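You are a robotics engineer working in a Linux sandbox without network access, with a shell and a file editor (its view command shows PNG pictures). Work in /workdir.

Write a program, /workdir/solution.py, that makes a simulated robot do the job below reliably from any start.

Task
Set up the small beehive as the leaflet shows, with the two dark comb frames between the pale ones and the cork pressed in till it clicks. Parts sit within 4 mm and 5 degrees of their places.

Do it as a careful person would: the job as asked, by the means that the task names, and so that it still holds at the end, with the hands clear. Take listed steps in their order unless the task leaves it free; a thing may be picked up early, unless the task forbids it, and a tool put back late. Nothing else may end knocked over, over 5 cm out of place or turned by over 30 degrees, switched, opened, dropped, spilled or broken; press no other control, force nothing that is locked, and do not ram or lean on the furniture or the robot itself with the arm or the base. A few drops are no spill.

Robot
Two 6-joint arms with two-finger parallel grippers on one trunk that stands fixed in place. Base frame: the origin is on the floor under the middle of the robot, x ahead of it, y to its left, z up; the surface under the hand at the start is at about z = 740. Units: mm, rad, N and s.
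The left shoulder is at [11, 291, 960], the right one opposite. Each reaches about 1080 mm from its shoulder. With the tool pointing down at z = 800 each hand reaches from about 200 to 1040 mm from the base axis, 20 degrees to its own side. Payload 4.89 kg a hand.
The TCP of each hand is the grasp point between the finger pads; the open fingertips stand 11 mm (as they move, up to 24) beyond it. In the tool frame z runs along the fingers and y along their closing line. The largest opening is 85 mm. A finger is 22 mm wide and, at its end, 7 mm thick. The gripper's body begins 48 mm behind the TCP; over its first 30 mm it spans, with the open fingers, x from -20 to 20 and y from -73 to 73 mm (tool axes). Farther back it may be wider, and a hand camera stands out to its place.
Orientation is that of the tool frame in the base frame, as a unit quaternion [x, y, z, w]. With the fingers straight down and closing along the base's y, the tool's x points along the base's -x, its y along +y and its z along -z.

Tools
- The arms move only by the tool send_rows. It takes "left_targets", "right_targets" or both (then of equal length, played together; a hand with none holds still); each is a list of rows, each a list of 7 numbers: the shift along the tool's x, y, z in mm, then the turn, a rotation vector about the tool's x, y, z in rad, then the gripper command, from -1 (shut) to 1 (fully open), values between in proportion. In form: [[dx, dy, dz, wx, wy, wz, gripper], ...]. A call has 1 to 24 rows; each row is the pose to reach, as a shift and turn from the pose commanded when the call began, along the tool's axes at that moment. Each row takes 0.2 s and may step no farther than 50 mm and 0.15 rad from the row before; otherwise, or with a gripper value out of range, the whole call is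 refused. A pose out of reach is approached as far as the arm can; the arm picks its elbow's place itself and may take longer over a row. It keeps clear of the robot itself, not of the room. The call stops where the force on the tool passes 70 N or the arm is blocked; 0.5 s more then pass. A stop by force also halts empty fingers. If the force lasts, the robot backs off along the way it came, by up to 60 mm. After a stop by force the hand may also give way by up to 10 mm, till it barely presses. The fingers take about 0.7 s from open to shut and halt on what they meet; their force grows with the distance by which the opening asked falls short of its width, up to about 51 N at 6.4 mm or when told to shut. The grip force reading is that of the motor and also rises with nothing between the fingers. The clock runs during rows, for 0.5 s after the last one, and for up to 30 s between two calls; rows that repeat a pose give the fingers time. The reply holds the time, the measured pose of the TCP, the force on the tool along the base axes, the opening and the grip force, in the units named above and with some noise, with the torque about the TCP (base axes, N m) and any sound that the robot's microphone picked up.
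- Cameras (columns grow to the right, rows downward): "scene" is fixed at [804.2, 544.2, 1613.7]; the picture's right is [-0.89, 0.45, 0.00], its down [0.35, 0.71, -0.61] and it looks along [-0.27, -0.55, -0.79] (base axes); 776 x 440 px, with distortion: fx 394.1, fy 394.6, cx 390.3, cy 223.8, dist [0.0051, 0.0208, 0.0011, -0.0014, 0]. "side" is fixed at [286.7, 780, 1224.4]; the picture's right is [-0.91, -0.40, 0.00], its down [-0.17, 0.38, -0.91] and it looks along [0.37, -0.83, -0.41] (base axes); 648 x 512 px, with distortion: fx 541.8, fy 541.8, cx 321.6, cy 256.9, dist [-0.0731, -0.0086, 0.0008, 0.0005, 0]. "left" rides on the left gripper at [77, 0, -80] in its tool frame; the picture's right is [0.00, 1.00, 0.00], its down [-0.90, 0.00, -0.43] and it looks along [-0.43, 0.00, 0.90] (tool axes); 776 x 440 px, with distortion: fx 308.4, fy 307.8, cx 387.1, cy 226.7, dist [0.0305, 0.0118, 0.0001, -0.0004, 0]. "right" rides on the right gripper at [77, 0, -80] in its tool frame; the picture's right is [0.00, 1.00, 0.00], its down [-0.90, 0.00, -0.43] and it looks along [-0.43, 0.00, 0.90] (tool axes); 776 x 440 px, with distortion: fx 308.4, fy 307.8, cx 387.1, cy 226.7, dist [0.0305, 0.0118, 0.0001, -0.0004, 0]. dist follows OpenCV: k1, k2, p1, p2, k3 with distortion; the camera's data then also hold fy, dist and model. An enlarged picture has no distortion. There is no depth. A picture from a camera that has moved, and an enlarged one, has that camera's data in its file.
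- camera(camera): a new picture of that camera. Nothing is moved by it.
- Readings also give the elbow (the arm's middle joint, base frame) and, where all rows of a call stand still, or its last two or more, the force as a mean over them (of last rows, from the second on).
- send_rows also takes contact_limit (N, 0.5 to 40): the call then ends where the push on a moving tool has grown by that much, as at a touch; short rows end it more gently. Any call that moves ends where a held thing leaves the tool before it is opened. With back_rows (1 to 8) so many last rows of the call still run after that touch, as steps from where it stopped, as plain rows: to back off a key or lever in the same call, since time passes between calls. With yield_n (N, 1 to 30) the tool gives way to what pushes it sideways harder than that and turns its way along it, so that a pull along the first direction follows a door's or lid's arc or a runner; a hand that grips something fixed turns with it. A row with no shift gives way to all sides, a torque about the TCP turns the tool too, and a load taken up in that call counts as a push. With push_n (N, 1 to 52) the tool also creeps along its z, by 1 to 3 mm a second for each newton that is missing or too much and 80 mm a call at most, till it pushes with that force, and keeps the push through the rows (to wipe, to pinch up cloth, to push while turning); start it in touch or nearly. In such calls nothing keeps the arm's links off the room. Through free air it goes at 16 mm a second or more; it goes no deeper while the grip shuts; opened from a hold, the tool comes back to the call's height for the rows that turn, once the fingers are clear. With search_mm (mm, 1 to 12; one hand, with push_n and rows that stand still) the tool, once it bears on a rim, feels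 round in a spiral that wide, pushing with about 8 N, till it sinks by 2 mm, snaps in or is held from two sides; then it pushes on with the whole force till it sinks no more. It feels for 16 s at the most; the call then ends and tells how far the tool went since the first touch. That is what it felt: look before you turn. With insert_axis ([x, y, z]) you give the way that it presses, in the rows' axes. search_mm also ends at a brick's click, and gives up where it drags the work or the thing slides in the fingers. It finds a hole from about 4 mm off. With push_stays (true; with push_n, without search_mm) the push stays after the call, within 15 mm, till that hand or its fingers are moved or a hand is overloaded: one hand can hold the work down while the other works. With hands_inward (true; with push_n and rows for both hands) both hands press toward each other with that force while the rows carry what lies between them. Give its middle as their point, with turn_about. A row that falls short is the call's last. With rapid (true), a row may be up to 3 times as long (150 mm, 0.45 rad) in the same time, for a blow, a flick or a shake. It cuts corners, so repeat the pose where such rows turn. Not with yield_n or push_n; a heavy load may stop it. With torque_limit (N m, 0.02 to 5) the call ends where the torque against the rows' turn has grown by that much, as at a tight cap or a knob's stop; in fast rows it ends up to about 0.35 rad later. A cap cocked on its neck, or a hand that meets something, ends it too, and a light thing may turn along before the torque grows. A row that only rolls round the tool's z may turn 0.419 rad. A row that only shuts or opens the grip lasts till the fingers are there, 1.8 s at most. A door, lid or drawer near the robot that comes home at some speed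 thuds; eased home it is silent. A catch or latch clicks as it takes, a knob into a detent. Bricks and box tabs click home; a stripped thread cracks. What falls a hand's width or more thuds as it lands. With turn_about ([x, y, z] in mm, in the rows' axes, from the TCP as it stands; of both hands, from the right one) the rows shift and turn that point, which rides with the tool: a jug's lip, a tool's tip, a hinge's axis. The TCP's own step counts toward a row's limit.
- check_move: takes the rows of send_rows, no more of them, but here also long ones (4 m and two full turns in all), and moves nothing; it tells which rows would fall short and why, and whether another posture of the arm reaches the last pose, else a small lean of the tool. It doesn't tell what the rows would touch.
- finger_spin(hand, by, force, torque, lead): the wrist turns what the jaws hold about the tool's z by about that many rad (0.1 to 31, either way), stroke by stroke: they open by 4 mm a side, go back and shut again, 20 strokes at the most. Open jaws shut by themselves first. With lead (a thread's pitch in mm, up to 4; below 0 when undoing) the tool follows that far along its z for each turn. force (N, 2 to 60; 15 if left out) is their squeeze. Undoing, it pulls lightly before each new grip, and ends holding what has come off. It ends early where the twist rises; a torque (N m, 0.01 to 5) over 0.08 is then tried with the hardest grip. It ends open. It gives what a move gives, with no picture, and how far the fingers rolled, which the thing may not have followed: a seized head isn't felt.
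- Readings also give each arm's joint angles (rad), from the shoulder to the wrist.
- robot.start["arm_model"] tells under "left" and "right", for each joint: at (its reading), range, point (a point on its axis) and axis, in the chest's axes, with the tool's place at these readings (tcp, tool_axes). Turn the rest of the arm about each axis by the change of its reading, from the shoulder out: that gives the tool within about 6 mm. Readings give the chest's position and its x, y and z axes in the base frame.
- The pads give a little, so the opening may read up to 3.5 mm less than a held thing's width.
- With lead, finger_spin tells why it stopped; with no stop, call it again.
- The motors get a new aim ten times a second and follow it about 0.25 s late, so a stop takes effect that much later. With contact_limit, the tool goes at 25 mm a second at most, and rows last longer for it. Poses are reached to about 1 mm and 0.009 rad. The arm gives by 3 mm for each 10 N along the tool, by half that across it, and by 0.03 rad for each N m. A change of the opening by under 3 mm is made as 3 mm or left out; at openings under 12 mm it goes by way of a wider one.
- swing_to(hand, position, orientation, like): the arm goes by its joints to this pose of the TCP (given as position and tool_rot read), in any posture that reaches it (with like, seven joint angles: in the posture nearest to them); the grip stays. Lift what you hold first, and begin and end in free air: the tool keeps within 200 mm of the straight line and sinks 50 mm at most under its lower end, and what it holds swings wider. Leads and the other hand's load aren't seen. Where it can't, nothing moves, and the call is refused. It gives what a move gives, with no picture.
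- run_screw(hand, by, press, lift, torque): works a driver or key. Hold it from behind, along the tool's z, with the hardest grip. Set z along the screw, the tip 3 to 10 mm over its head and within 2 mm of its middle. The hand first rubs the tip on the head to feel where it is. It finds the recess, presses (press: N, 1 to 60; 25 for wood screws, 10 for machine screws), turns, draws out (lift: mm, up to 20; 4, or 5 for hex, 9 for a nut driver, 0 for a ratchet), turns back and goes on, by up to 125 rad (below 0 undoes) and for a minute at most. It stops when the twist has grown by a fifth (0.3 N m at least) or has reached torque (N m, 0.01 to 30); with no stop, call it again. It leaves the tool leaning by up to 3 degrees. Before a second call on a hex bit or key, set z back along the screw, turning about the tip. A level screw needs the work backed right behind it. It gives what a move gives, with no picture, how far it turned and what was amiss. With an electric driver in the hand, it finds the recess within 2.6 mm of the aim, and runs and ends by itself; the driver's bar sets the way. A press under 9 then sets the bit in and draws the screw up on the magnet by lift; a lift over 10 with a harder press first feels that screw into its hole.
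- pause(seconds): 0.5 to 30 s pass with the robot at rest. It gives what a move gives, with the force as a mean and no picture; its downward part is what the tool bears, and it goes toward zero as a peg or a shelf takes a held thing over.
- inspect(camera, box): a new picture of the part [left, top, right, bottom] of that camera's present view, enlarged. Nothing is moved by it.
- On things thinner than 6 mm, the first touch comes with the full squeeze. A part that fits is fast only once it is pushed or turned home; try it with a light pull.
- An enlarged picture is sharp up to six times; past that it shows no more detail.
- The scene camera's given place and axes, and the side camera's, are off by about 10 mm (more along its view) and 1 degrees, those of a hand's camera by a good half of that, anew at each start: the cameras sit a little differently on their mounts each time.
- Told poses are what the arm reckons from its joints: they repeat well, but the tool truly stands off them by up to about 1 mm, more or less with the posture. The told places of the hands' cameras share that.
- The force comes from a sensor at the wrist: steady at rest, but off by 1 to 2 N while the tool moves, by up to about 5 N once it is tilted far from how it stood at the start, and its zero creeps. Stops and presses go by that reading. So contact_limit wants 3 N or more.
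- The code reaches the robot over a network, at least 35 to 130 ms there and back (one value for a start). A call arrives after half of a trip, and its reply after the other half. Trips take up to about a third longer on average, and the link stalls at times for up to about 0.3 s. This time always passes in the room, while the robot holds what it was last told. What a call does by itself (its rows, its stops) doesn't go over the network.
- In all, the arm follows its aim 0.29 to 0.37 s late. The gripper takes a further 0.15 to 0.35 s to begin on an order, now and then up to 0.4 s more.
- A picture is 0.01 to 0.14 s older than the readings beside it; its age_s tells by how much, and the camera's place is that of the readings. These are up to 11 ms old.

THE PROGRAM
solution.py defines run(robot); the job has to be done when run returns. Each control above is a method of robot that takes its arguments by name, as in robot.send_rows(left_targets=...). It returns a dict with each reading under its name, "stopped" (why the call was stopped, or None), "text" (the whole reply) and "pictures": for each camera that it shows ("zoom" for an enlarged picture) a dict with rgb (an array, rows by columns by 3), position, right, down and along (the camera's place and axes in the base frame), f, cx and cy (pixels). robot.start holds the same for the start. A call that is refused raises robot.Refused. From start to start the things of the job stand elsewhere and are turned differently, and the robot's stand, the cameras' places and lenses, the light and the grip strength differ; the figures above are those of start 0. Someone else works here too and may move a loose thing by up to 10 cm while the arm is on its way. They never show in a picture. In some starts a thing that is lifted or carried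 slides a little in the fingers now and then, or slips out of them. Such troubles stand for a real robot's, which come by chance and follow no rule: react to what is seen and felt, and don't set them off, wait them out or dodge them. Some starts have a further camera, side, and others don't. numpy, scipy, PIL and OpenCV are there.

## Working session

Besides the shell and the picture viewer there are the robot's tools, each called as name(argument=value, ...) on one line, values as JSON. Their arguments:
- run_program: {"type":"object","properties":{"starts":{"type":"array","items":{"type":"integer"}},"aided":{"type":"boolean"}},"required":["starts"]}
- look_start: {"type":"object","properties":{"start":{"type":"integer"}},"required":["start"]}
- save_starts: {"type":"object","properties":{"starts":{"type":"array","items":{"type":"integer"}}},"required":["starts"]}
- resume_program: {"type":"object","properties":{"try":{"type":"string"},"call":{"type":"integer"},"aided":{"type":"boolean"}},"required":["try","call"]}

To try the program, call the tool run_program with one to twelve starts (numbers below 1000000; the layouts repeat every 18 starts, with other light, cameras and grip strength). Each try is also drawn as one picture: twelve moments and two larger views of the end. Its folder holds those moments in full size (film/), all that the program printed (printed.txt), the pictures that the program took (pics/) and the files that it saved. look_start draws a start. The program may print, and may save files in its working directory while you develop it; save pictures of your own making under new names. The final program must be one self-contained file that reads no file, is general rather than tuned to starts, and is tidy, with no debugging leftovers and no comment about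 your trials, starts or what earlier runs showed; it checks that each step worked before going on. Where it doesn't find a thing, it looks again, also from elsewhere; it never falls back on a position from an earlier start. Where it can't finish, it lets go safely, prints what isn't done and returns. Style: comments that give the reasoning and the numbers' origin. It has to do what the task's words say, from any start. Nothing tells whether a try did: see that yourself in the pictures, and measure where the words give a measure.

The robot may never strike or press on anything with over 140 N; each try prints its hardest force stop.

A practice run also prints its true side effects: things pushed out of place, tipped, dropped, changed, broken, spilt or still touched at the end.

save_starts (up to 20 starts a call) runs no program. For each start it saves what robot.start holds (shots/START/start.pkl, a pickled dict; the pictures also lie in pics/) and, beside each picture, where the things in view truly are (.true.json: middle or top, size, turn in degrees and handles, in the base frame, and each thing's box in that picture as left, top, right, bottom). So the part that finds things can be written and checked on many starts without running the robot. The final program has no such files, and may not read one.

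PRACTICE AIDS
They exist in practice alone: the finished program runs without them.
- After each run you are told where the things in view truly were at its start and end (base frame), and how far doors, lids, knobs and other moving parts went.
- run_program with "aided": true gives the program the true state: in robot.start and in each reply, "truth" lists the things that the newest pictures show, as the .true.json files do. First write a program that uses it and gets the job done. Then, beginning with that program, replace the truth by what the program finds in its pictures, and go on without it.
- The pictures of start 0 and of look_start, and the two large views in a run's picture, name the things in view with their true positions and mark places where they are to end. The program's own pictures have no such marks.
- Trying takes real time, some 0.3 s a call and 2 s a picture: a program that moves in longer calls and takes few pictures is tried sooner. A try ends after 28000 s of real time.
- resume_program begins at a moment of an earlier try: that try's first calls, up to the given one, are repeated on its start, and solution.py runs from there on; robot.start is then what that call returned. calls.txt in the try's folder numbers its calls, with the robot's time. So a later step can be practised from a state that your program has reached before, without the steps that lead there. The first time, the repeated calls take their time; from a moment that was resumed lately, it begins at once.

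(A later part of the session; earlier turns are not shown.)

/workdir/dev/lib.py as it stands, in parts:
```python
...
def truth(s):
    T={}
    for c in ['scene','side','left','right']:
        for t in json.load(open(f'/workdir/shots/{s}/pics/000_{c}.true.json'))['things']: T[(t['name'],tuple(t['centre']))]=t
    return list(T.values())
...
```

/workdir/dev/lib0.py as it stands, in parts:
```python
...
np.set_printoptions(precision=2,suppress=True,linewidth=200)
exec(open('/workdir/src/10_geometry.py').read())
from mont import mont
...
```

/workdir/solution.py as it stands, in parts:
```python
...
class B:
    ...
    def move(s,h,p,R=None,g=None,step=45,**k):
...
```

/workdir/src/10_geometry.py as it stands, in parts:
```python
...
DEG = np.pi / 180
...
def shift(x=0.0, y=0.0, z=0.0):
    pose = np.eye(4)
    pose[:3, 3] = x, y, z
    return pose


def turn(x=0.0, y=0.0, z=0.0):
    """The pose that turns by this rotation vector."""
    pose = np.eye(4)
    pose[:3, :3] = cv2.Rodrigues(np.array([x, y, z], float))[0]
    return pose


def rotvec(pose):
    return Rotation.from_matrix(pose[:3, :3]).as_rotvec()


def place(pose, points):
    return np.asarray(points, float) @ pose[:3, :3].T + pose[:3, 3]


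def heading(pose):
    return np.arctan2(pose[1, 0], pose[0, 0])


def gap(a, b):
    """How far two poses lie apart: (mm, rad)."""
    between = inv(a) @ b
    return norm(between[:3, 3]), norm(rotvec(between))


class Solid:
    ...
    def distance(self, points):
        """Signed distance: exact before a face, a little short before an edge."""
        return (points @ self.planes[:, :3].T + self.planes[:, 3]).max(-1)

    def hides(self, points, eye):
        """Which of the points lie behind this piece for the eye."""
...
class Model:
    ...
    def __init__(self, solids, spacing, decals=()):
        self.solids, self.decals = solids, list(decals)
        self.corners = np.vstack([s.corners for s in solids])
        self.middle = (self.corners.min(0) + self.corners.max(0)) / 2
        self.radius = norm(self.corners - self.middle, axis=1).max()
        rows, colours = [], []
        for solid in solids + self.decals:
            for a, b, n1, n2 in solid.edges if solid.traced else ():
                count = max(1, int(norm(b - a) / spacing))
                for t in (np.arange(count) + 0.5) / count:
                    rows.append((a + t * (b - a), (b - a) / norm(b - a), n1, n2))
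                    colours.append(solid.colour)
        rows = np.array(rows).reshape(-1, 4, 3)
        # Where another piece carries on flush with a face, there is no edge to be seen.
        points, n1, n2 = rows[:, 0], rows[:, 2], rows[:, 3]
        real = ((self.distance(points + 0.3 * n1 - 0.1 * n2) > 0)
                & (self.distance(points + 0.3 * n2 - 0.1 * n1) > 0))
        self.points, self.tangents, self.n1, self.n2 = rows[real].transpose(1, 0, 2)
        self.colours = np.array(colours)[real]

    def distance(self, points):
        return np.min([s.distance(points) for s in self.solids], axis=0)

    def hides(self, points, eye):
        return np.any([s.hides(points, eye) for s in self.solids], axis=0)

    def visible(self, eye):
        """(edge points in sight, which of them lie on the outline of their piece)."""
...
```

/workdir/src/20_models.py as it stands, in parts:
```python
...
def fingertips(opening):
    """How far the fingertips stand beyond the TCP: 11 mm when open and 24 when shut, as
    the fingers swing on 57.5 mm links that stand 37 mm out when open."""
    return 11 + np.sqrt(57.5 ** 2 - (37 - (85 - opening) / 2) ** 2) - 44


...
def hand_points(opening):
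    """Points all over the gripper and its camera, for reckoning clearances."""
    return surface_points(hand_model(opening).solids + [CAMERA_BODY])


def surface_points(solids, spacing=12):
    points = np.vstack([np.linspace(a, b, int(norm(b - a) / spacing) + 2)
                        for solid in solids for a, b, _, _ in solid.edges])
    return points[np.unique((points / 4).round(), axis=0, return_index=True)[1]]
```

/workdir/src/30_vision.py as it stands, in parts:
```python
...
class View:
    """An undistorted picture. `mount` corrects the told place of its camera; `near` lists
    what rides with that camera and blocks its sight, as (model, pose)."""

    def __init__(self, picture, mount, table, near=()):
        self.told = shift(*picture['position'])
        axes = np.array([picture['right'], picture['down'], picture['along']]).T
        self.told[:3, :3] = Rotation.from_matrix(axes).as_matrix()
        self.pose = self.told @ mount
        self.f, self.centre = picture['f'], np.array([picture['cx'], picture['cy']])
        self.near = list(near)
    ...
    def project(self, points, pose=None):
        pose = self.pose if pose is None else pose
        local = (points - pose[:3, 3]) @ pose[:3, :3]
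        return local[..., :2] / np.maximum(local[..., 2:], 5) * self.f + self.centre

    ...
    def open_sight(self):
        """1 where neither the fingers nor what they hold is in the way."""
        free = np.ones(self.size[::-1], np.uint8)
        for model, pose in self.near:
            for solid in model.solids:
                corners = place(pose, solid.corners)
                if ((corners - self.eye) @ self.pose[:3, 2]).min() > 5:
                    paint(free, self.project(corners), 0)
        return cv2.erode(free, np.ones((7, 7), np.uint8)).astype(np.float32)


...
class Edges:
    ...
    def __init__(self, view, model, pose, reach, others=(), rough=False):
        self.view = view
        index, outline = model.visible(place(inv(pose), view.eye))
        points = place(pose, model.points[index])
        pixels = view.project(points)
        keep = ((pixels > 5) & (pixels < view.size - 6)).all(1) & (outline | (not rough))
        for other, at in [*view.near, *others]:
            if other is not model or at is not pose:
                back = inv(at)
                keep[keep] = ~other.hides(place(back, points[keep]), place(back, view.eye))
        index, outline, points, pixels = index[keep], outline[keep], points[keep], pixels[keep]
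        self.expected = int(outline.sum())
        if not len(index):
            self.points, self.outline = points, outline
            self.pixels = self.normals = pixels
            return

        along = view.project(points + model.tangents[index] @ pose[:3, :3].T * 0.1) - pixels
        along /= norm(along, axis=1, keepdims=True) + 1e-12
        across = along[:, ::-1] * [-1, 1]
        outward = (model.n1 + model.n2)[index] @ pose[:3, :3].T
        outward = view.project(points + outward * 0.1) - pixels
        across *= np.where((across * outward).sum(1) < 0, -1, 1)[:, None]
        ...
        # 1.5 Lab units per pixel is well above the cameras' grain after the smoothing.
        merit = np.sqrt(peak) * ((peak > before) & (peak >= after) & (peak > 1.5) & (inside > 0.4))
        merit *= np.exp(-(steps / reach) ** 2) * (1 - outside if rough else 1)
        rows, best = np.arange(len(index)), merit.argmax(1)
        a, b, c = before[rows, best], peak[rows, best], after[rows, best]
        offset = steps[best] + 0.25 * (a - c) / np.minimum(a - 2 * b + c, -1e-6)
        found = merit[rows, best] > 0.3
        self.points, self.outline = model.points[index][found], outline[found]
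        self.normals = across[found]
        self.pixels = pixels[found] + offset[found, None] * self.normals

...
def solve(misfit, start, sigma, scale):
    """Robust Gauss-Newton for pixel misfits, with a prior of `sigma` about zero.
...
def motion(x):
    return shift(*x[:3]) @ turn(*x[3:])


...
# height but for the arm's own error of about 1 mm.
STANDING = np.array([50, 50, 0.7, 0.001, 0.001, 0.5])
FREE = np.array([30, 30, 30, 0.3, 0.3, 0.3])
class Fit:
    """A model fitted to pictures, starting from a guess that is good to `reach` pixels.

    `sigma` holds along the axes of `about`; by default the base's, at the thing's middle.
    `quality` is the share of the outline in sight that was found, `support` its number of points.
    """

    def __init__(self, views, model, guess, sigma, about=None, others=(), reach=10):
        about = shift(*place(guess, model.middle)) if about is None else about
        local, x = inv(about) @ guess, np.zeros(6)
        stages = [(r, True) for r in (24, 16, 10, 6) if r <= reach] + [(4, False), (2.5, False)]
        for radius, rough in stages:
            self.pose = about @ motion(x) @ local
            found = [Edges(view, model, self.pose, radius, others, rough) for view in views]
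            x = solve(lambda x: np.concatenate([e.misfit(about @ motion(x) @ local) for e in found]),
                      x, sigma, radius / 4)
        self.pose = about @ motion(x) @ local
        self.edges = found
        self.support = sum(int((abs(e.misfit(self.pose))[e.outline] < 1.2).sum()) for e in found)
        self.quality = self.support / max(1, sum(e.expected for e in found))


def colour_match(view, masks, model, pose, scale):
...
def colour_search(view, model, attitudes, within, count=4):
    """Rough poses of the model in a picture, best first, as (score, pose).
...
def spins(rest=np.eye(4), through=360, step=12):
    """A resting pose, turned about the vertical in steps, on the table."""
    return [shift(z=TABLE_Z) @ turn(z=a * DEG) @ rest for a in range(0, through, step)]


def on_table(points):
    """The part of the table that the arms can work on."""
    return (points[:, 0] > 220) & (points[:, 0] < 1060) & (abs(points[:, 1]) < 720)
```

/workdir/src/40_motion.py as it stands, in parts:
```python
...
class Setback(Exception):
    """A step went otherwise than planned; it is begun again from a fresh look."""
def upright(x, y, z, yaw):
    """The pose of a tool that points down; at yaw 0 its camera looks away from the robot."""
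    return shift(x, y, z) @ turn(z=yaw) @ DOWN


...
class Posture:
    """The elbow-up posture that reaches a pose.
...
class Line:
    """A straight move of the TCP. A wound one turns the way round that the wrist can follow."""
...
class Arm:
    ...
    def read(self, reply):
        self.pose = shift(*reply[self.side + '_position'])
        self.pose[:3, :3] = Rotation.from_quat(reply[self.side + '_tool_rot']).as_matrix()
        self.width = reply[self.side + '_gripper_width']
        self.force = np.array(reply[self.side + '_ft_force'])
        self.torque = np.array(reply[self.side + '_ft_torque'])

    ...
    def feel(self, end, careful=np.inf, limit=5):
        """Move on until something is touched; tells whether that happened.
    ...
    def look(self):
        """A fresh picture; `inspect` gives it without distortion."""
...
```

```bash
cd /workdir; python3 - <<'EOF'
import re
p='src/30_vision.py'; s=open(p).read()
s=s.replace("""        keep = ((pixels > 5) & (pixels < view.size - 6)).all(1) & (outline | (not rough))
        for other, at in [*view.near, *others]:
            if other is not model or at is not pose:
                back = inv(at)
                keep[keep] = ~other.hides(place(back, points[keep]), place(back, view.eye))
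""","""        self.whole = int(outline.sum())
        keep = ((pixels > 5) & (pixels < view.size - 6)).all(1) & (outline | (not rough))
        for other, at in [*view.near, *others]:
            back = inv(at)
            keep[keep] = ~other.hides(place(back, points[keep]), place(back, view.eye))
""")
s=s.replace("""    `quality` is the share of the outline in sight that was found, `support` its number of points.
""","""    `support` is the number of outline points found, `quality` their share of those in sight,
    and `cover` their share of the whole outline.
""")
s=s.replace("""        self.quality = self.support / max(1, sum(e.expected for e in found))
""","""        self.quality = self.support / max(1, sum(e.expected for e in found))
        self.cover = self.support / max(1, sum(e.whole for e in found))
""")
s=s.replace("STANDING = np.array([50, 50, 0.7, 0.001, 0.001, 0.5])","STANDING = np.array([50, 50, 1, 0.002, 0.002, 0.5])")
s=s.replace("""`near` lists
    what rides with that camera and blocks its sight, as (model, pose).""","""`near` lists
    the grippers that block its sight, as (model, pose).""")
s=s.replace("1 where neither the fingers nor what they hold is in the way.","1 where no gripper is in the way.")
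open(p,'w').write(s)
p='src/10_geometry.py'; s=open(p).read()
s=s.replace("""        self.middle = (self.corners.min(0) + self.corners.max(0)) / 2
""","""        self.low, self.high = self.corners.min(0), self.corners.max(0)
        self.middle = (self.low + self.high) / 2
""")
open(p,'w').write(s)
EOF
cat > src/50_scene.py <<'EOF'
# ---------------------------------------------------------------------------
# The scene: where things are, and how an arm gets about among them.
# ---------------------------------------------------------------------------

class Thing:
    """Something on the table. `rests` are the poses about the origin that it may be found in."""

    def __init__(self, name, model, rests=(), freedom=STANDING):
        self.name, self.model, self.rests, self.freedom = name, model, rests, freedom
        self.surface = surface_points(model.solids)
        self.pose = None

    @property
    def middle(self):
        return place(self.pose, self.model.middle)


def about_middle(model, pose, change):
    """`pose`, changed along the base's axes about the thing's middle."""
    middle = place(pose, model.middle)
    return shift(*middle) @ change @ shift(*-middle) @ pose


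def levelled(pose):
    """The pose of a thing that stands on the table, without the small tilt of a fit."""
    return shift(*pose[:2, 3], TABLE_Z) @ turn(z=heading(pose))


# Places to look from, as (x, y, yaw in degrees) for the left hand; the right one mirrors them.
# The first is where an arm waits while the other works. From 410 mm up a picture spans the
# arm's half of the table.
LOOKOUTS = ((450, 430, -20), (520, 150, 15), (640, 520, -75), (650, 60, 80), (700, 300, 150),
            (450, 150, -60))
LOOKOUT_Z = 1150.0
# A right fit finds over 80 % of the outline in sight, a wrong one seldom 70 %.
GOOD_FIT = 0.75


class Scene:
    def __init__(self, robot):
        self.arms = [Arm(robot, 'left'), Arm(robot, 'right')]
        self.box = Thing('hive box', BOX, spins())
        self.leaflet = Thing('leaflet', LEAFLET, [shift(z=TABLE_Z) @ turn(z=a * DEG)
                                                  for a in range(-130, -49, 8)])
        self.stand = Thing('stand', STAND, spins(through=180))
        self.rack = Thing('rack', RACK)
        self.things = [self.box, self.leaflet, self.stand, self.rack]

    def others(self, thing):
        return [(t.model, t.pose) for t in self.things if t.pose is not None and t is not thing]

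    def partner(self, arm):
        return self.arms[self.arms.index(arm) - 1]

    # Finding things

    def search(self, thing, view, guesses=None):
        """The best sound fit of the thing in a picture, away from all that is known already."""
        others = self.others(thing)

        def allowed(points):
            free = on_table(points)
            for model, pose in others:
                local = place(inv(pose), points)
                if model is not RACK and model is not LEAFLET:
                    free &= ((local < model.low - 5) | (local > model.high + 5))[:, :2].any(1)
            return free

        if guesses is None:
            guesses = [pose for _, pose in colour_search(view, thing.model, thing.rests, allowed)]
        if thing.model in (BOX, GATE):
            # Their outlines look much alike from either end.
            guesses += [about_middle(thing.model, g, turn(z=np.pi)) for g in guesses]
        freedom = np.maximum(thing.freedom, [0, 0, 3, 0.005, 0.005, 0])
        fits = [Fit([view], thing.model, guess, freedom, others=others) for guess in guesses]
        fits = [fit for fit in fits if fit.quality > GOOD_FIT and fit.cover > 0.45
                and allowed(place(fit.pose, thing.model.middle)[None])[0]]
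        return max(fits, key=lambda fit: fit.quality * fit.cover, default=None)

    def lookout(self, arm, number):
        x, y, yaw = LOOKOUTS[number]
        return upright(x, arm.sign * y, LOOKOUT_Z, arm.sign * yaw * DEG)

    def look_around(self, arms):
        """Pictures from one lookout after the other, for as long as the caller wants more."""
        for number in range(len(LOOKOUTS)):
            for arm in arms:
                self.go(arm, self.lookout(arm, number))
                yield arm.look()

    def calibrate(self, arm, far_view):
        """Find how the arm's camera truly sits, from pictures of the box.

        The wrist rolls through half a turn between three close pictures, so a wrong mount would
        show the box in three places. Two of them face the long walls, which tells the entrance
        side. The far picture adds the camera's turn about the tool's axis.
        """
        box = levelled(self.box.pose)
        poses = [box @ upright(0, 0, RIM_Z + 190, a * np.pi / 2) @ shift(x=50) for a in range(4)]
        middle = min((0, 2), key=lambda a: abs(Posture(arm, poses[a]).roll))
        views = []
        for pose in sorted([poses[middle - 1], poses[middle], poses[middle + 1]],
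                           key=lambda pose: Posture(arm, pose).roll):
            # Half a turn may end just past the wrist's stop.
            excess = max(0, abs(Posture(arm, pose).roll) - ROLL_RANGE + 0.25)
            self.go(arm, pose @ turn(z=arm.sign * np.sign(Posture(arm, pose).roll) * excess))
            views.append(arm.look())

        def white_found(fits):
            return sum(e.colours.tolist().count('white') for fit in fits for e in fit.edges)

        fits = max(([Fit([view], BOX, box @ turn(z=twist), FREE, reach=24) for view in views]
                    for twist in (0, np.pi)), key=white_found)
        if min(fit.quality for fit in fits) < 0.6:
            raise Setback('the box was not where it had been seen')
        box = levelled(fits[1].pose)
        far = Fit([far_view], BOX, box, FREE, reach=16)
        edges = [fit.edges[0] for fit in fits + [far] if fit.quality > 0.6]

        def misfit(x):
            return np.concatenate([e.misfit(box @ motion(x[6:]), e.view.told @ motion(x[:6]))
                                   for e in edges])

        # The mount is told to about 6 mm and 0.6 degrees.
        x, sigma = np.zeros(12), np.r_[6, 6, 6, 0.012, 0.012, 0.012, 50, 50, 0.3, 0.002, 0.002, 0.5]
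        for scale in (8, 2, 0.6):
            x = solve(misfit, x, sigma, scale)
        if np.percentile(abs(misfit(x)), 80) > 0.8:
            raise Setback('the pictures of the box disagree')
        arm.mount, self.box.pose = motion(x[:6]), box @ motion(x[6:])
        for view in views + [far_view]:
            view.pose = view.told @ arm.mount
        return views

    # Getting about

    def clearance(self, arm, pose, opening, ignore=()):
        """The least distance from the wrist, the hand and what it holds to the things, up to 40."""
        points = place(pose, hand_points(round(opening)))
        if arm.held:
            points = np.vstack([points, place(pose @ arm.grasp, arm.held.surface)])
        wrist, least = Posture(arm, pose).wrist, 40.0
        for thing in self.things:
            if thing.pose is None or thing is arm.held or thing in ignore:
                continue
            back, model = inv(thing.pose), thing.model
            local = place(back, points)
            local = local[((local > model.low - least) & (local < model.high + least)).all(1)]
            least = min(least, model.distance(local).min(initial=least),
                        model.distance(place(back, wrist)).min() - WRIST_RADIUS)
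        return least

    def route_clearance(self, arm, stops, enough):
        """The least clearance along a route; it ends early at one that isn't `enough`."""
        least = 40.0
        for start, end in zip([arm.pose] + stops, stops):
            line = Line(arm, start, end, wound=True)
            for share in np.linspace(0, 1, int(line.rows * 1.5) + 2)[1:]:
                pose = line.at(share)
                if Posture(arm, pose).spare < 0:
                    return -np.inf
                least = min(least, self.clearance(arm, pose, arm.opening))
                if least <= enough:
                    return least
        return least

    def go(self, arm, end, alone=True):
        """Move to a pose by the most direct route that keeps 30 mm from all things, or as much
        as its ends do. The other arm is parked first, unless the two work together."""
        if alone:
            self.park(self.partner(arm))
        wanted = min(32, *(self.clearance(arm, p, arm.opening) for p in (arm.pose, end))) - 2
        routes = [[end]]
        for inward, z in product((0, 80, 200), (950, 1020, 1100, 1180)):
            over = [shift(-inward * (p[0, 3] > 600), 0, max(0, z - p[2, 3])) @ p
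                    for p in (arm.pose, end)]
            routes.append(over + [end])
        best, clearest = None, 2
        for route in routes:
            clear = self.route_clearance(arm, route, clearest)
            if clear > clearest:
                best, clearest = route, clear
            if clear >= wanted:
                best = route
                break
        if best is None:
            raise Setback(f'no clear way for the {arm.side} arm')
        for stop in best:
            if gap(arm.pose, stop)[0] > 2 or gap(arm.pose, stop)[1] > DEG:
                arm.move(stop, wound=True)

    def park(self, arm):
        if gap(arm.pose, self.lookout(arm, 0))[0] > 10:
            self.go(arm, self.lookout(arm, 0), alone=False)
EOF
python3 - <<'EOF'
p='/workdir/src/30_vision.py'; s=open(p).read()
s=s.replace("""            self.points, self.outline = points, outline
""","""            self.points, self.outline, self.colours = points, outline, model.colours[index]
""")
s=s.replace("""        self.normals = across[found]
""","""        self.colours, self.normals = model.colours[index][found], across[found]
""")
open(p,'w').write(s)
EOF
cat > src/60_task.py <<'EOF'
# ---------------------------------------------------------------------------
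# The job.
# ---------------------------------------------------------------------------

# How freely a held part may sit, along the tool's axes: the pads fix its y and two of its
# turns, but it may slide along them and swing about the closing line.
IN_HAND = np.array([8, 0.7, 8, 0.006, 0.15, 0.01])
# The part is first looked at from this far back, where the fingers don't hide it.
STAND_OFF = 110.0


def pinch(tip, width, yaw=0.0):
    """The TCP's pose, in a part's frame, whose fingertips end at `tip` when shut on `width`."""
    return upright(*tip, yaw) @ shift(z=-fingertips(width))


class Part(Thing):
    """A thing to be built in.

    It is gripped at one of `grips`, where it is `width` wide, and goes to one of `seats` (box
    frame). It is lined up at each of `checks`, heights above the seat that lie a few mm over
    an edge on which it could catch. It is let go at the height `let_go`.
    """

    def __init__(self, name, model, rests, width, grips, seat, checks, let_go=0.0, turns=2,
                 freedom=STANDING):
        super().__init__(name, model, rests, freedom)
        self.width, self.grips, self.checks, self.let_go = width, grips, checks, let_go
        self.seats = [seat @ turn(z=2 * np.pi * k / turns) for k in range(turns)]
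        self.seat = None


def frame(name, model, notch_x):
    # Only 7 mm lie between the first notch's frame and the liner, too little for a finger:
    # that frame is let go when the fingertips are 1 mm over the liner, and sinks the last bit.
    cramped = notch_x == NOTCH_X[0]
    tip_z, seat_z = 84 if cramped else 81, NOTCH_Z - 80
    return Part(name, model, spins(shift(z=RACK_HANG_Z), 180, 10), 22,
                [pinch((0, 0, tip_z), 22, yaw) for yaw in (-np.pi / 2, np.pi / 2)],
                shift(notch_x, 0, seat_z), (RIM_Z - seat_z + 8, RIM_Z - NOTCH_Z + 3),
                let_go=LEDGE_Z + 1 - seat_z - tip_z if cramped else 0)


def parts():
    """The parts in the leaflet's order."""
    either_way = (0, np.pi)
    return [
        frame('first pale frame', PALE_FRAME, NOTCH_X[0]),
        frame('second pale frame', PALE_FRAME, NOTCH_X[3]),
        frame('first dark frame', DARK_FRAME, NOTCH_X[1]),
        frame('second dark frame', DARK_FRAME, NOTCH_X[2]),
        Part('feeder', FEEDER, spins(through=180), 12,
             [pinch((0, 0, 83), 12, yaw) for yaw in either_way],
             shift(BAY_X, 0, FLOOR_Z), (RIM_Z - FLOOR_Z + 10, LEDGE_Z - FLOOR_Z + 3)),
        Part('gate', GATE, spins(shift(y=42, z=3.5) @ turn(x=74.5 * DEG)), 20, [],
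             shift(GUIDES_X, WALL_Y - 0.5, FLOOR_Z), (GUIDES_TOP_Z - FLOOR_Z + 4,), turns=1),
        Part('crown board', BOARD, spins(through=180), 44,
             [pinch((0, 0, 10), 44, k * np.pi / 2) for k in range(4)],
             shift(z=LEDGE_Z), (RIM_Z - LEDGE_Z + 4,)),
        Part('cork', CORK, spins(through=1), 34,
             [pinch((0, 0, 16), 34, k * np.pi / 4) for k in range(8)],
             shift(z=LEDGE_Z + 24 - 14), (40, 18), turns=8),
        Part('roof', ROOF, spins(through=180), 18,
             [pinch((0, 0, 74), 18, yaw) for yaw in either_way],
             shift(z=104), (25,)),
    ]


class Job(Scene):
    def __init__(self, robot):
        super().__init__(robot)
        self.parts = parts()
        self.things += self.parts
        self.pale, self.dark = self.parts[:2], self.parts[2:4]
        self.feeder, self.gate, self.board, self.cork, self.roof = self.parts[4:]

    # Taking stock

    def survey(self):
        views = []
        for arm in self.arms:
            for view in self.look_around([arm]):
                views.append(view)
                fit = self.search(self.box, view)
                if fit:
                    self.box.pose = fit.pose
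                    views += self.calibrate(arm, view)
                    break
        more = self.look_around(self.arms)
        while self.take_stock(views):
            views = [next(more)]

    def take_stock(self, views):
        """Find what is still missing in these pictures; returns what stays missing."""
        order = [self.roof, self.feeder, self.leaflet, *self.dark, *self.pale, self.board,
                 self.gate, self.stand, self.cork]
        for thing in order:
            if thing.pose is None:
                guesses = None
                if thing in self.pale:
                    # Wood on wood: they are looked for in line with the dark ones.
                    guesses = [dark.pose @ shift(x) for dark in self.dark if dark.pose is not None
                               for x in (-100, -50, 50, 100)]
                fits = [self.search(thing, view, guesses) for view in views]
                best = max(filter(None, fits), key=lambda f: f.quality * f.cover, default=None)
                thing.pose = best and best.pose
        frames = [f.pose for f in self.pale + self.dark if f.pose is not None]
        if self.rack.pose is None and len(frames) == 4:
            middle = np.mean([pose[:3, 3] for pose in frames], axis=0)
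            self.rack.pose = levelled(shift(*middle) @ turn(z=heading(frames[-1])))
        return [thing for thing in order if thing.pose is None]

    def refit(self, thing, view, freedom=None, about=None):
        """Update a known pose from a picture, reaching farther only if it has to."""
        freedom = thing.freedom if freedom is None else freedom
        for reach in (6, 24):
            fit = Fit([view], thing.model, thing.pose, freedom, about, self.others(thing), reach)
            if fit.quality > GOOD_FIT and fit.support >= 20:
                thing.pose = fit.pose
                return True
        return False

    # Fetching

    def rate(self, arm, poses, tight, opening, ignore):
        """How well an arm suits these poses: 0.35 rad to its limits and 15 mm round the hand
        at the `tight` pose are plenty; beyond that, less winding and reaching is better."""
        postures = [Posture(arm, pose) for pose in poses]
        spare = min(p.spare for p in postures)
        if spare < 0.08:
            return -np.inf
        clear = self.clearance(arm, tight, opening, ignore)
        effort = sum(abs(p.roll) + p.wrist[0, 1] * -arm.sign / 300 for p in postures) / len(poses)
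        return -np.inf if clear < 1 else min(spare / 0.35, 1) + min(clear / 15, 1) - 0.1 * effort

    def plan(self, part):
        """The arm, grip and seat that suit both ends of the way best."""
        options = []
        for arm, grip in product(self.arms, part.grips):
            pick = part.pose @ grip
            taking = self.rate(arm, [pick, pick @ shift(z=-STAND_OFF)], pick, part.width + 18, [part])
            for seat in part.seats if taking > -np.inf else ():
                put = self.box.pose @ seat @ grip
                over = shift(z=part.checks[0] + 30) @ put
                options.append((taking + self.rate(arm, [put, over], over, part.width, [part]),
                                arm, grip, seat))
        score, *best = max(options, key=lambda option: option[0], default=[-np.inf])
        if score == -np.inf:
            raise Setback(f'no arm can take the {part.name} where it is')
        return best

    def approach(self, arm, part, grip, width):
        """Bring the open fingers round the part, with a look from afar and one from close by."""
        for back in (STAND_OFF, 35):
            expected = part.pose
            (self.go if back == STAND_OFF else Arm.move)(arm, expected @ grip @ shift(z=-back))
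            if not self.refit(part, arm.look()):
                raise Setback(f'the {part.name} is not where it was')
        arm.move(part.pose @ grip @ shift(z=-28))
        if arm.feel(part.pose @ grip, careful=0, limit=6):
            raise Setback(f'the fingers met something beside the {part.name}')

    def close_on(self, arm, part, width):
        arm.grip(0)
        # The pads give by up to 3.5 mm.
        if not -4.5 < arm.width - width < 1.5:
            raise Setback(f'the grip on the {part.name} is {arm.width:.0f} mm wide')
        arm.held, arm.grasp = part, inv(arm.pose) @ part.pose

    def fetch(self, part):
        arm, grip, part.seat = self.plan(part)
        arm.opening = part.width + 18
        self.approach(arm, part, grip, part.width)
        self.close_on(arm, part, part.width)
        # A frame has to come out of the rack, the rest only off the table.
        arm.move(shift(z=125 if part in self.pale + self.dark else 50) @ arm.pose)
        self.see_held(arm, arm.look())
        return arm

    def see_held(self, arm, view):
        """Measure how the part sits in the fingers."""
        part = arm.held
        freedom = IN_HAND.copy()
        if part is self.board:
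            freedom[5] = 0.1  # its collar is round
        if not self.refit(part, view, freedom, arm.pose):
            raise Setback(f'the {part.name} does not sit in the fingers as it did')
        arm.grasp = inv(arm.pose) @ part.pose

    # Building in

    def goal(self, arm, height, nudge=(0, 0)):
        """The tool's pose that holds its part this high over the seat."""
        return self.box.pose @ shift(*nudge, height) @ arm.held.seat @ inv(arm.grasp)

    def line_up(self, arm, height, nudge=(0, 0)):
        """Hold the part over its seat; part and box are measured in the same picture, so
        the errors of the camera's and the arm's place drop out."""
        for _ in range(3):
            arm.move(self.goal(arm, height, nudge))
            view = arm.look()
            self.see_held(arm, view)
            self.refit(self.box, view)
            off, askew = gap(arm.held.pose, self.goal(arm, height, nudge) @ arm.grasp)
            if off < 0.5 and askew < 0.4 * DEG:
                return

    def height(self, part):
        return (inv(self.box.pose @ part.seat) @ part.pose)[2, 3]

    def put_in(self, arm):
        part = arm.held
        self.go(arm, self.goal(arm, part.checks[0] + 30))
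        view = arm.look()
        self.see_held(arm, view)
        self.refit(self.box, view)
        for check, below in zip(part.checks, (*part.checks[1:], part.let_go)):
            self.line_up(arm, check)
            touched = arm.feel(self.goal(arm, below), careful=10)
            if touched and self.height(part) > below + 2:
                raise Setback(f'the {part.name} caught {self.height(part):.0f} mm above its seat')
        arm.held = None
        arm.grip(part.width + 5)
        arm.move(shift(z=STAND_OFF) @ arm.pose)
        view = arm.look()
        self.refit(self.box, view)
        part.pose = self.box.pose @ part.seat
        self.refit(part, view, np.array([4, 4, 8, 0.03, 0.03, 0.03]))
        print(part.name, gap(part.pose, self.box.pose @ part.seat))


def run(robot):
    job = Job(robot)
    job.survey()
    for part in job.parts:
        if part is not job.gate:
            job.put_in(job.fetch(part))
EOF
cat > dev/hooks.py <<'EOF'

# ===== DEV HOOKS =====
import time as _t, pickle as _p, os as _os, base64 as _b64, zlib as _z
np.set_printoptions(precision=2,suppress=True,linewidth=200)
class DEV: n=0; truth={}; views=[]; t=0; calls=0; job=None; quiet=False; t0=_t.time()
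def _ps(T):
    w=rotvec(T@turn(z=-heading(T)))/DEG
    return f'({T[0,3]:.1f},{T[1,3]:.1f},{T[2,3]:.1f} h{heading(T)/DEG:.1f} t{w[0]:.1f},{w[1]:.1f})'
def _flush():
    for v in DEV.views:
        im=v.rgb.copy()
        for f,m in v.fits[-3:] if len(v.fits)<8 else [a for a in v.fits if a[0].quality>GOOD_FIT and a[0].cover>.45]:
            idx,_=m.visible(place(inv(f.pose),v.eye))
            for u in v.project(place(f.pose,m.points[idx])):
                if abs(u).max()<5000: cv2.circle(im,(int(round(u[0])),int(round(u[1]))),0,(255,0,255),-1)
            for e in f.edges:
                if e.view is v:
                    for u,r in zip(e.pixels,e.misfit(f.pose)): cv2.circle(im,(int(round(u[0])),int(round(u[1]))),1,(0,255,0) if abs(r)<1.2 else (255,0,0),-1)
        if len(v.fits)!=v.drawn: cv2.imwrite(f'v{v.n:03d}.jpg',im[...,::-1],[1,88]); v.drawn=len(v.fits)
    DEV.views=DEV.views[-12:]
_vi=View.__init__
def _vinit(self,picture,mount,table,near=()):
    _vi(self,picture,mount,table,near); self.rgb=picture['rgb']; self.n=DEV.n; DEV.n+=1; self.fits=[]; self.drawn=-1
    _flush(); DEV.views.append(self)
    J=DEV.job
    _p.dump(dict(pic={k:(cv2.imencode('.png',x)[1] if k=='rgb' else x) for k,x in picture.items()},mount=mount,table=table,
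        hands=[(a.side,a.pose,a.width) for a in J.arms],poses={t.name:t.pose for t in J.things},truth=list(DEV.truth.get('now',[])),call=DEV.calls),open(f'v{self.n:03d}.pkl','wb'))
View.__init__=_vinit
_fi=Fit.__init__
def _finit(self,views,model,guess,*a,**k):
    _fi(self,views,model,guess,*a,**k)
    for v in views: v.fits.append((self,model))
    if not DEV.quiet:
        name=[n for n,m in globals().items() if m is model][0]; d=gap(guess,self.pose)
        print(f'     v{views[-1].n} {name} q{self.quality:.2f} n{self.support} c{self.cover:.2f} moved {d[0]:.1f}mm {d[1]/DEG:.1f}deg {_ps(self.pose)}')
Fit.__init__=_finit
def _wrap(cls,name,after=None,quiet=False,show=True):
    if not hasattr(cls,name): return
    f=getattr(cls,name)
    def g(self,*a,**k):
        if show: print(f'[{DEV.calls} t{DEV.t:.0f}] {name}',*[getattr(x,'name',getattr(x,'side',_ps(x) if getattr(x,'shape',0)==(4,4) else f'v{x.n}' if isinstance(x,View) else np.round(x,1) if isinstance(x,(float,int,tuple)) and not(isinstance(x,tuple) and x and not np.isscalar(x[0])) else '')) for x in a])
        q=DEV.quiet; DEV.quiet=q or quiet
        try: r=f(self,*a,**k)
        finally: DEV.quiet=q
        if after: after(self,r,*a)
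        return r
    setattr(cls,name,g)
def _found(self,r,thing,view,*a):
    if r: print(f'     search {thing.name} v{view.n} q{r.quality:.2f} n{r.support} c{r.cover:.2f} {_ps(r.pose)} mid {place(r.pose,thing.model.middle)}')
_wrap(Scene,'search',_found,True,False)
_wrap(Scene,'calibrate',lambda s,r,arm,*a:print('   mount',arm.mount[:3,3],rotvec(arm.mount)/DEG,'box',_ps(s.box.pose)))
def _held(s,r,arm,*a):
    print('     grasp',arm.grasp[:3,3],'axis tilt',arm.grasp[:2,2]/DEG,'width',arm.width,end='')
    p=arm.held
    if p.seat is not None:
        e=inv(s.box.pose@p.seat)@p.pose; print('  vs seat',e[:3,3],rotvec(e)/DEG,end='')
    print()
_wrap(Job,'see_held',_held,show=False)
for _n in 'fetch approach close_on put_in line_up hand_over press_cork recover find_again check_seated lower stand_up'.split(): _wrap(Job,_n)
_wrap(Scene,'go')
class _Spy:
    def __init__(s,r): s._r=r; s.start=r.start; s.Refused=r.Refused
    def __getattr__(s,name):
        f=getattr(s._r,name)
        def g(**k):
            DEV.calls+=1
            r=f(**k)
            if 'truth' in r: DEV.truth['now']=r['truth']
            if 'time' in r: DEV.t=r['time']
            side='left' if 'left_targets' in k else 'right'
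            snd=[l for l in r['text'].split('\n') if 'sound' in l.lower() or 'hear' in l.lower()]
            if name=='send_rows' and (r['stopped'] or snd or len(k)>1):
                print(f'     #{DEV.calls}',side,{a:b for a,b in k.items() if 'targets' not in a},'rows',len(k[side+'_targets']),'asked',np.array(k[side+'_targets'][-1][:3]),'at',r[side+'_position'],'F',r[side+'_ft_force'],'T',r[side+'_ft_torque'],'w',r[side+'_gripper_width'],'STOP' if r['stopped'] else '',r['stopped'] or '',snd or '')
            return r
        return g
def _state(J):
    return dict(things={t.name:{k:v for k,v in vars(t).items() if k in('pose','seat','done')} for t in J.things},
      arms=[dict(opening=a.opening,mount=a.mount,table=a.table,held=a.held and a.held.name,grasp=a.grasp) for a in J.arms])
def _save(J):
    _p.dump(_state(J),open(f'state{DEV.calls:03d}.pkl','wb'))
_ji=Job.__init__
def _jinit(self,robot):
    _ji(self,robot); DEV.job=self
Job.__init__=_jinit
def _load(J,S):
    for t in J.things: vars(t).update(S['things'][t.name])
    for a,d in zip(J.arms,S['arms']):
        vars(a).update(d); a.held=next((t for t in J.things if t.name==d['held']),None)
for _n in ('fetch','put_in','hand_over'):
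    if hasattr(Job,_n):
        def _mk(f):
            def g(self,*a,**k): _save(self); return f(self,*a,**k)
            return g
        setattr(Job,_n,_mk(getattr(Job,_n)))
_run=run
def run(robot):
    try: (dev_run if 'dev_run' in globals() else _run)(_Spy(robot))
    except Exception:
        import traceback; traceback.print_exc(file=__import__('sys').stdout)
    _flush(); print('END calls',DEV.calls,'pics',DEV.n,'sim',DEV.t,'real',round(_t.time()-DEV.t0),'cpu',round(_t.process_time()))
EOF
cat > dev/build.sh <<'EOF'
#!/bin/bash
# usage: build.sh [final | extra.py ...]
cd /workdir
if [ "$1" = final ]; then cat src/*.py > solution.py; else cat src/*.py dev/hooks.py "$@" > solution.py; fi
python3 -c "import ast;ast.parse(open('solution.py').read())"; wc -l solution.py
EOF
chmod +x dev/build.sh; dev/build.sh; python3 -c "exec(open('solution.py').read())"
```

```text
1244 solution.py
```

run_program(starts=[8], aided=true)

```text
start 8: the program ran to its end; ended at 135 s after 60 calls; force stops 0; side effects: none; picture: runs/005_start8/film.png
truly, at the start (base frame, mm): hive box middle [662.0, -22.0, 802.0], turned -94.0 degrees; foundation frame middle [710.0, -215.0, 798.0], turned -90.0 degrees; comb frame middle [710.0, -265.0, 798.0], turned -90.0 degrees; comb frame middle [710.0, -365.0, 798.0], turned -90.0 degrees; foundation frame middle [710.0, -315.0, 798.0], turned -90.0 degrees; syrup feeder middle [778.0, 186.0, 790.0], turned 17.0 degrees; entrance gate middle [641.0, 534.0, 744.0], turned 51.0 degrees; crown board middle [533.0, -314.0, 752.0], turned -98.0 degrees; hive roof middle [567.0, 285.0, 786.0], turned -89.0 degrees; cork middle [791.0, 521.0, 753.0], turned 77.0 degrees; leaflet middle [959.0, 294.0, 873.0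], turned -82.0 degrees
truly, at the end (base frame, mm): hive box middle [662.0, -22.0, 802.0], turned -94.0 degrees; foundation frame middle [710.0, -215.0, 798.0], turned -90.0 degrees; comb frame middle [710.0, -265.0, 798.0], turned -90.0 degrees; comb frame middle [710.0, -365.0, 798.0], turned -90.0 degrees; foundation frame middle [682.0, 56.0, 806.0], turned -94.0 degrees; syrup feeder middle [778.0, 186.0, 790.0], turned 17.0 degrees; entrance gate middle [641.0, 534.0, 744.0], turned 51.0 degrees; crown board middle [533.0, -314.0, 752.0], turned -98.0 degrees; hive roof middle [567.0, 285.0, 786.0], turned -89.0 degrees; cork middle [791.0, 521.0, 753.0], turned 77.0 degrees; leaflet middle [959.0, 294.0, 873.0], turned -82.0 degrees
ked [-0.55 -0.62 78.  ] at [680.4, 55.9, 900.7] F [-0.4, 0.5, -0.3] T [-0.06, -0.06, 0.01] w 22.1   
     #50 right {'contact_limit': 5} rows 5 asked [-0.67  0.01  6.1 ] at [681.4, 55.4, 894.9] F [-0.2, 0.9, 0.1] T [-0.12, -0.03, 0.01] w 22.1   
[50 t123] line_up right 25.0
     v20 PALE_FRAME q0.91 n86 c0.83 moved 0.5mm 0.2deg (679.9,55.4,786.6 h85.8 t-0.3,0.3)
     grasp [ -0.38  -1.05 107.91] axis tilt [0.39 0.41] width 22.1  vs seat [-0.18  1.15 25.3 ] [0.52 0.24 0.25]
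     v20 BOX q0.90 n119 c0.57 moved 0.2mm 0.1deg (674.9,-23.2,739.4 h-94.4 t0.0,-0.2)
     v21 PALE_FRAME q0.93 n88 c0.85 moved 0.2mm 0.1deg (680.6,56.4,786.4 h85.8 t0.1,-0.0)
     grasp [ -0.35  -0.82 107.95] axis tilt [0.36 0.45] width 22.1  vs seat [ 0.83  0.36 25.04] [ 0.19 -0.08  0.22]
     v21 BOX q0.92 n122 c0.58 moved 0.3mm 0.1deg (675.0,-23.0,739.4 h-94.4 t0.0,-0.1)
     v22 PALE_FRAME q0.93 n88 c0.85 moved 0.4mm 0.0deg (681.8,54.9,786.4 h85.3 t-0.3,-0.4)
     grasp [ -0.74  -0.97 108.08] axis tilt [0.39 0.48] width 22.1  vs seat [-0.81 -0.87 25.  ] [-0.27  0.28 -0.25]
     v22 BOX q0.92 n121 c0.58 moved 0.3mm 0.0deg (675.0,-23.2,739.5 h-94.4 t0.0,-0.2)
     #57 right {'contact_limit': 5} rows 10 asked [ 0.35 -0.   13.94] at [681.4, 55.4, 880.8] F [-0.2, 0.7, -0.1] T [-0.11, -0.02, 0.01] w 22.1   
     v23 BOX q0.99 n92 c0.43 moved 0.2mm 0.1deg (675.2,-23.2,739.4 h-94.5 t0.0,-0.2)
     v23 PALE_FRAME q0.96 n99 c0.96 moved 2.3mm 1.4deg (679.2,56.2,761.9 h85.8 t0.3,1.1)
first pale frame (np.float64(2.2910225942656974), np.float64(0.023974453977712876))
[60 t135] fetch second pale frame
Traceback (most recent call last):
  File "solution.py", line 1241, in run
    try: (dev_run if 'dev_run' in globals() else _run)(_Spy(robot))
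         ~~~~~~~~~~~~~~~~~~~~~~~~~~~~~~~~~~~~~~~~~~~~~^^^^^^^^^^^^^
  File "solution.py", line 1144, in run
    job.put_in(job.fetch(part))
               ~~~~~~~~~^^^^^^
  File "solution.py", line 1236, in g
    def g(self,*a,**k): _save(self); return f(self,*a,**k)
                                            ~^^^^^^^^^^^^^
  File "solution.py", line 1187, in g
    try: r=f(self,*a,**k)
           ~^^^^^^^^^^^^^
  File "solution.py", line 1078, in fetch
    arm, grip, part.seat = self.plan(part)
                           ~~~~~~~~~^^^^^^
  File "solution.py", line 1056, in plan
    raise Setback(f'no arm can take the {part.name} where it is')
<run_path>.Setback: no arm can take the second pale frame where it is
END calls 60 pics 24 sim 134.7 real 276 cpu 49
```

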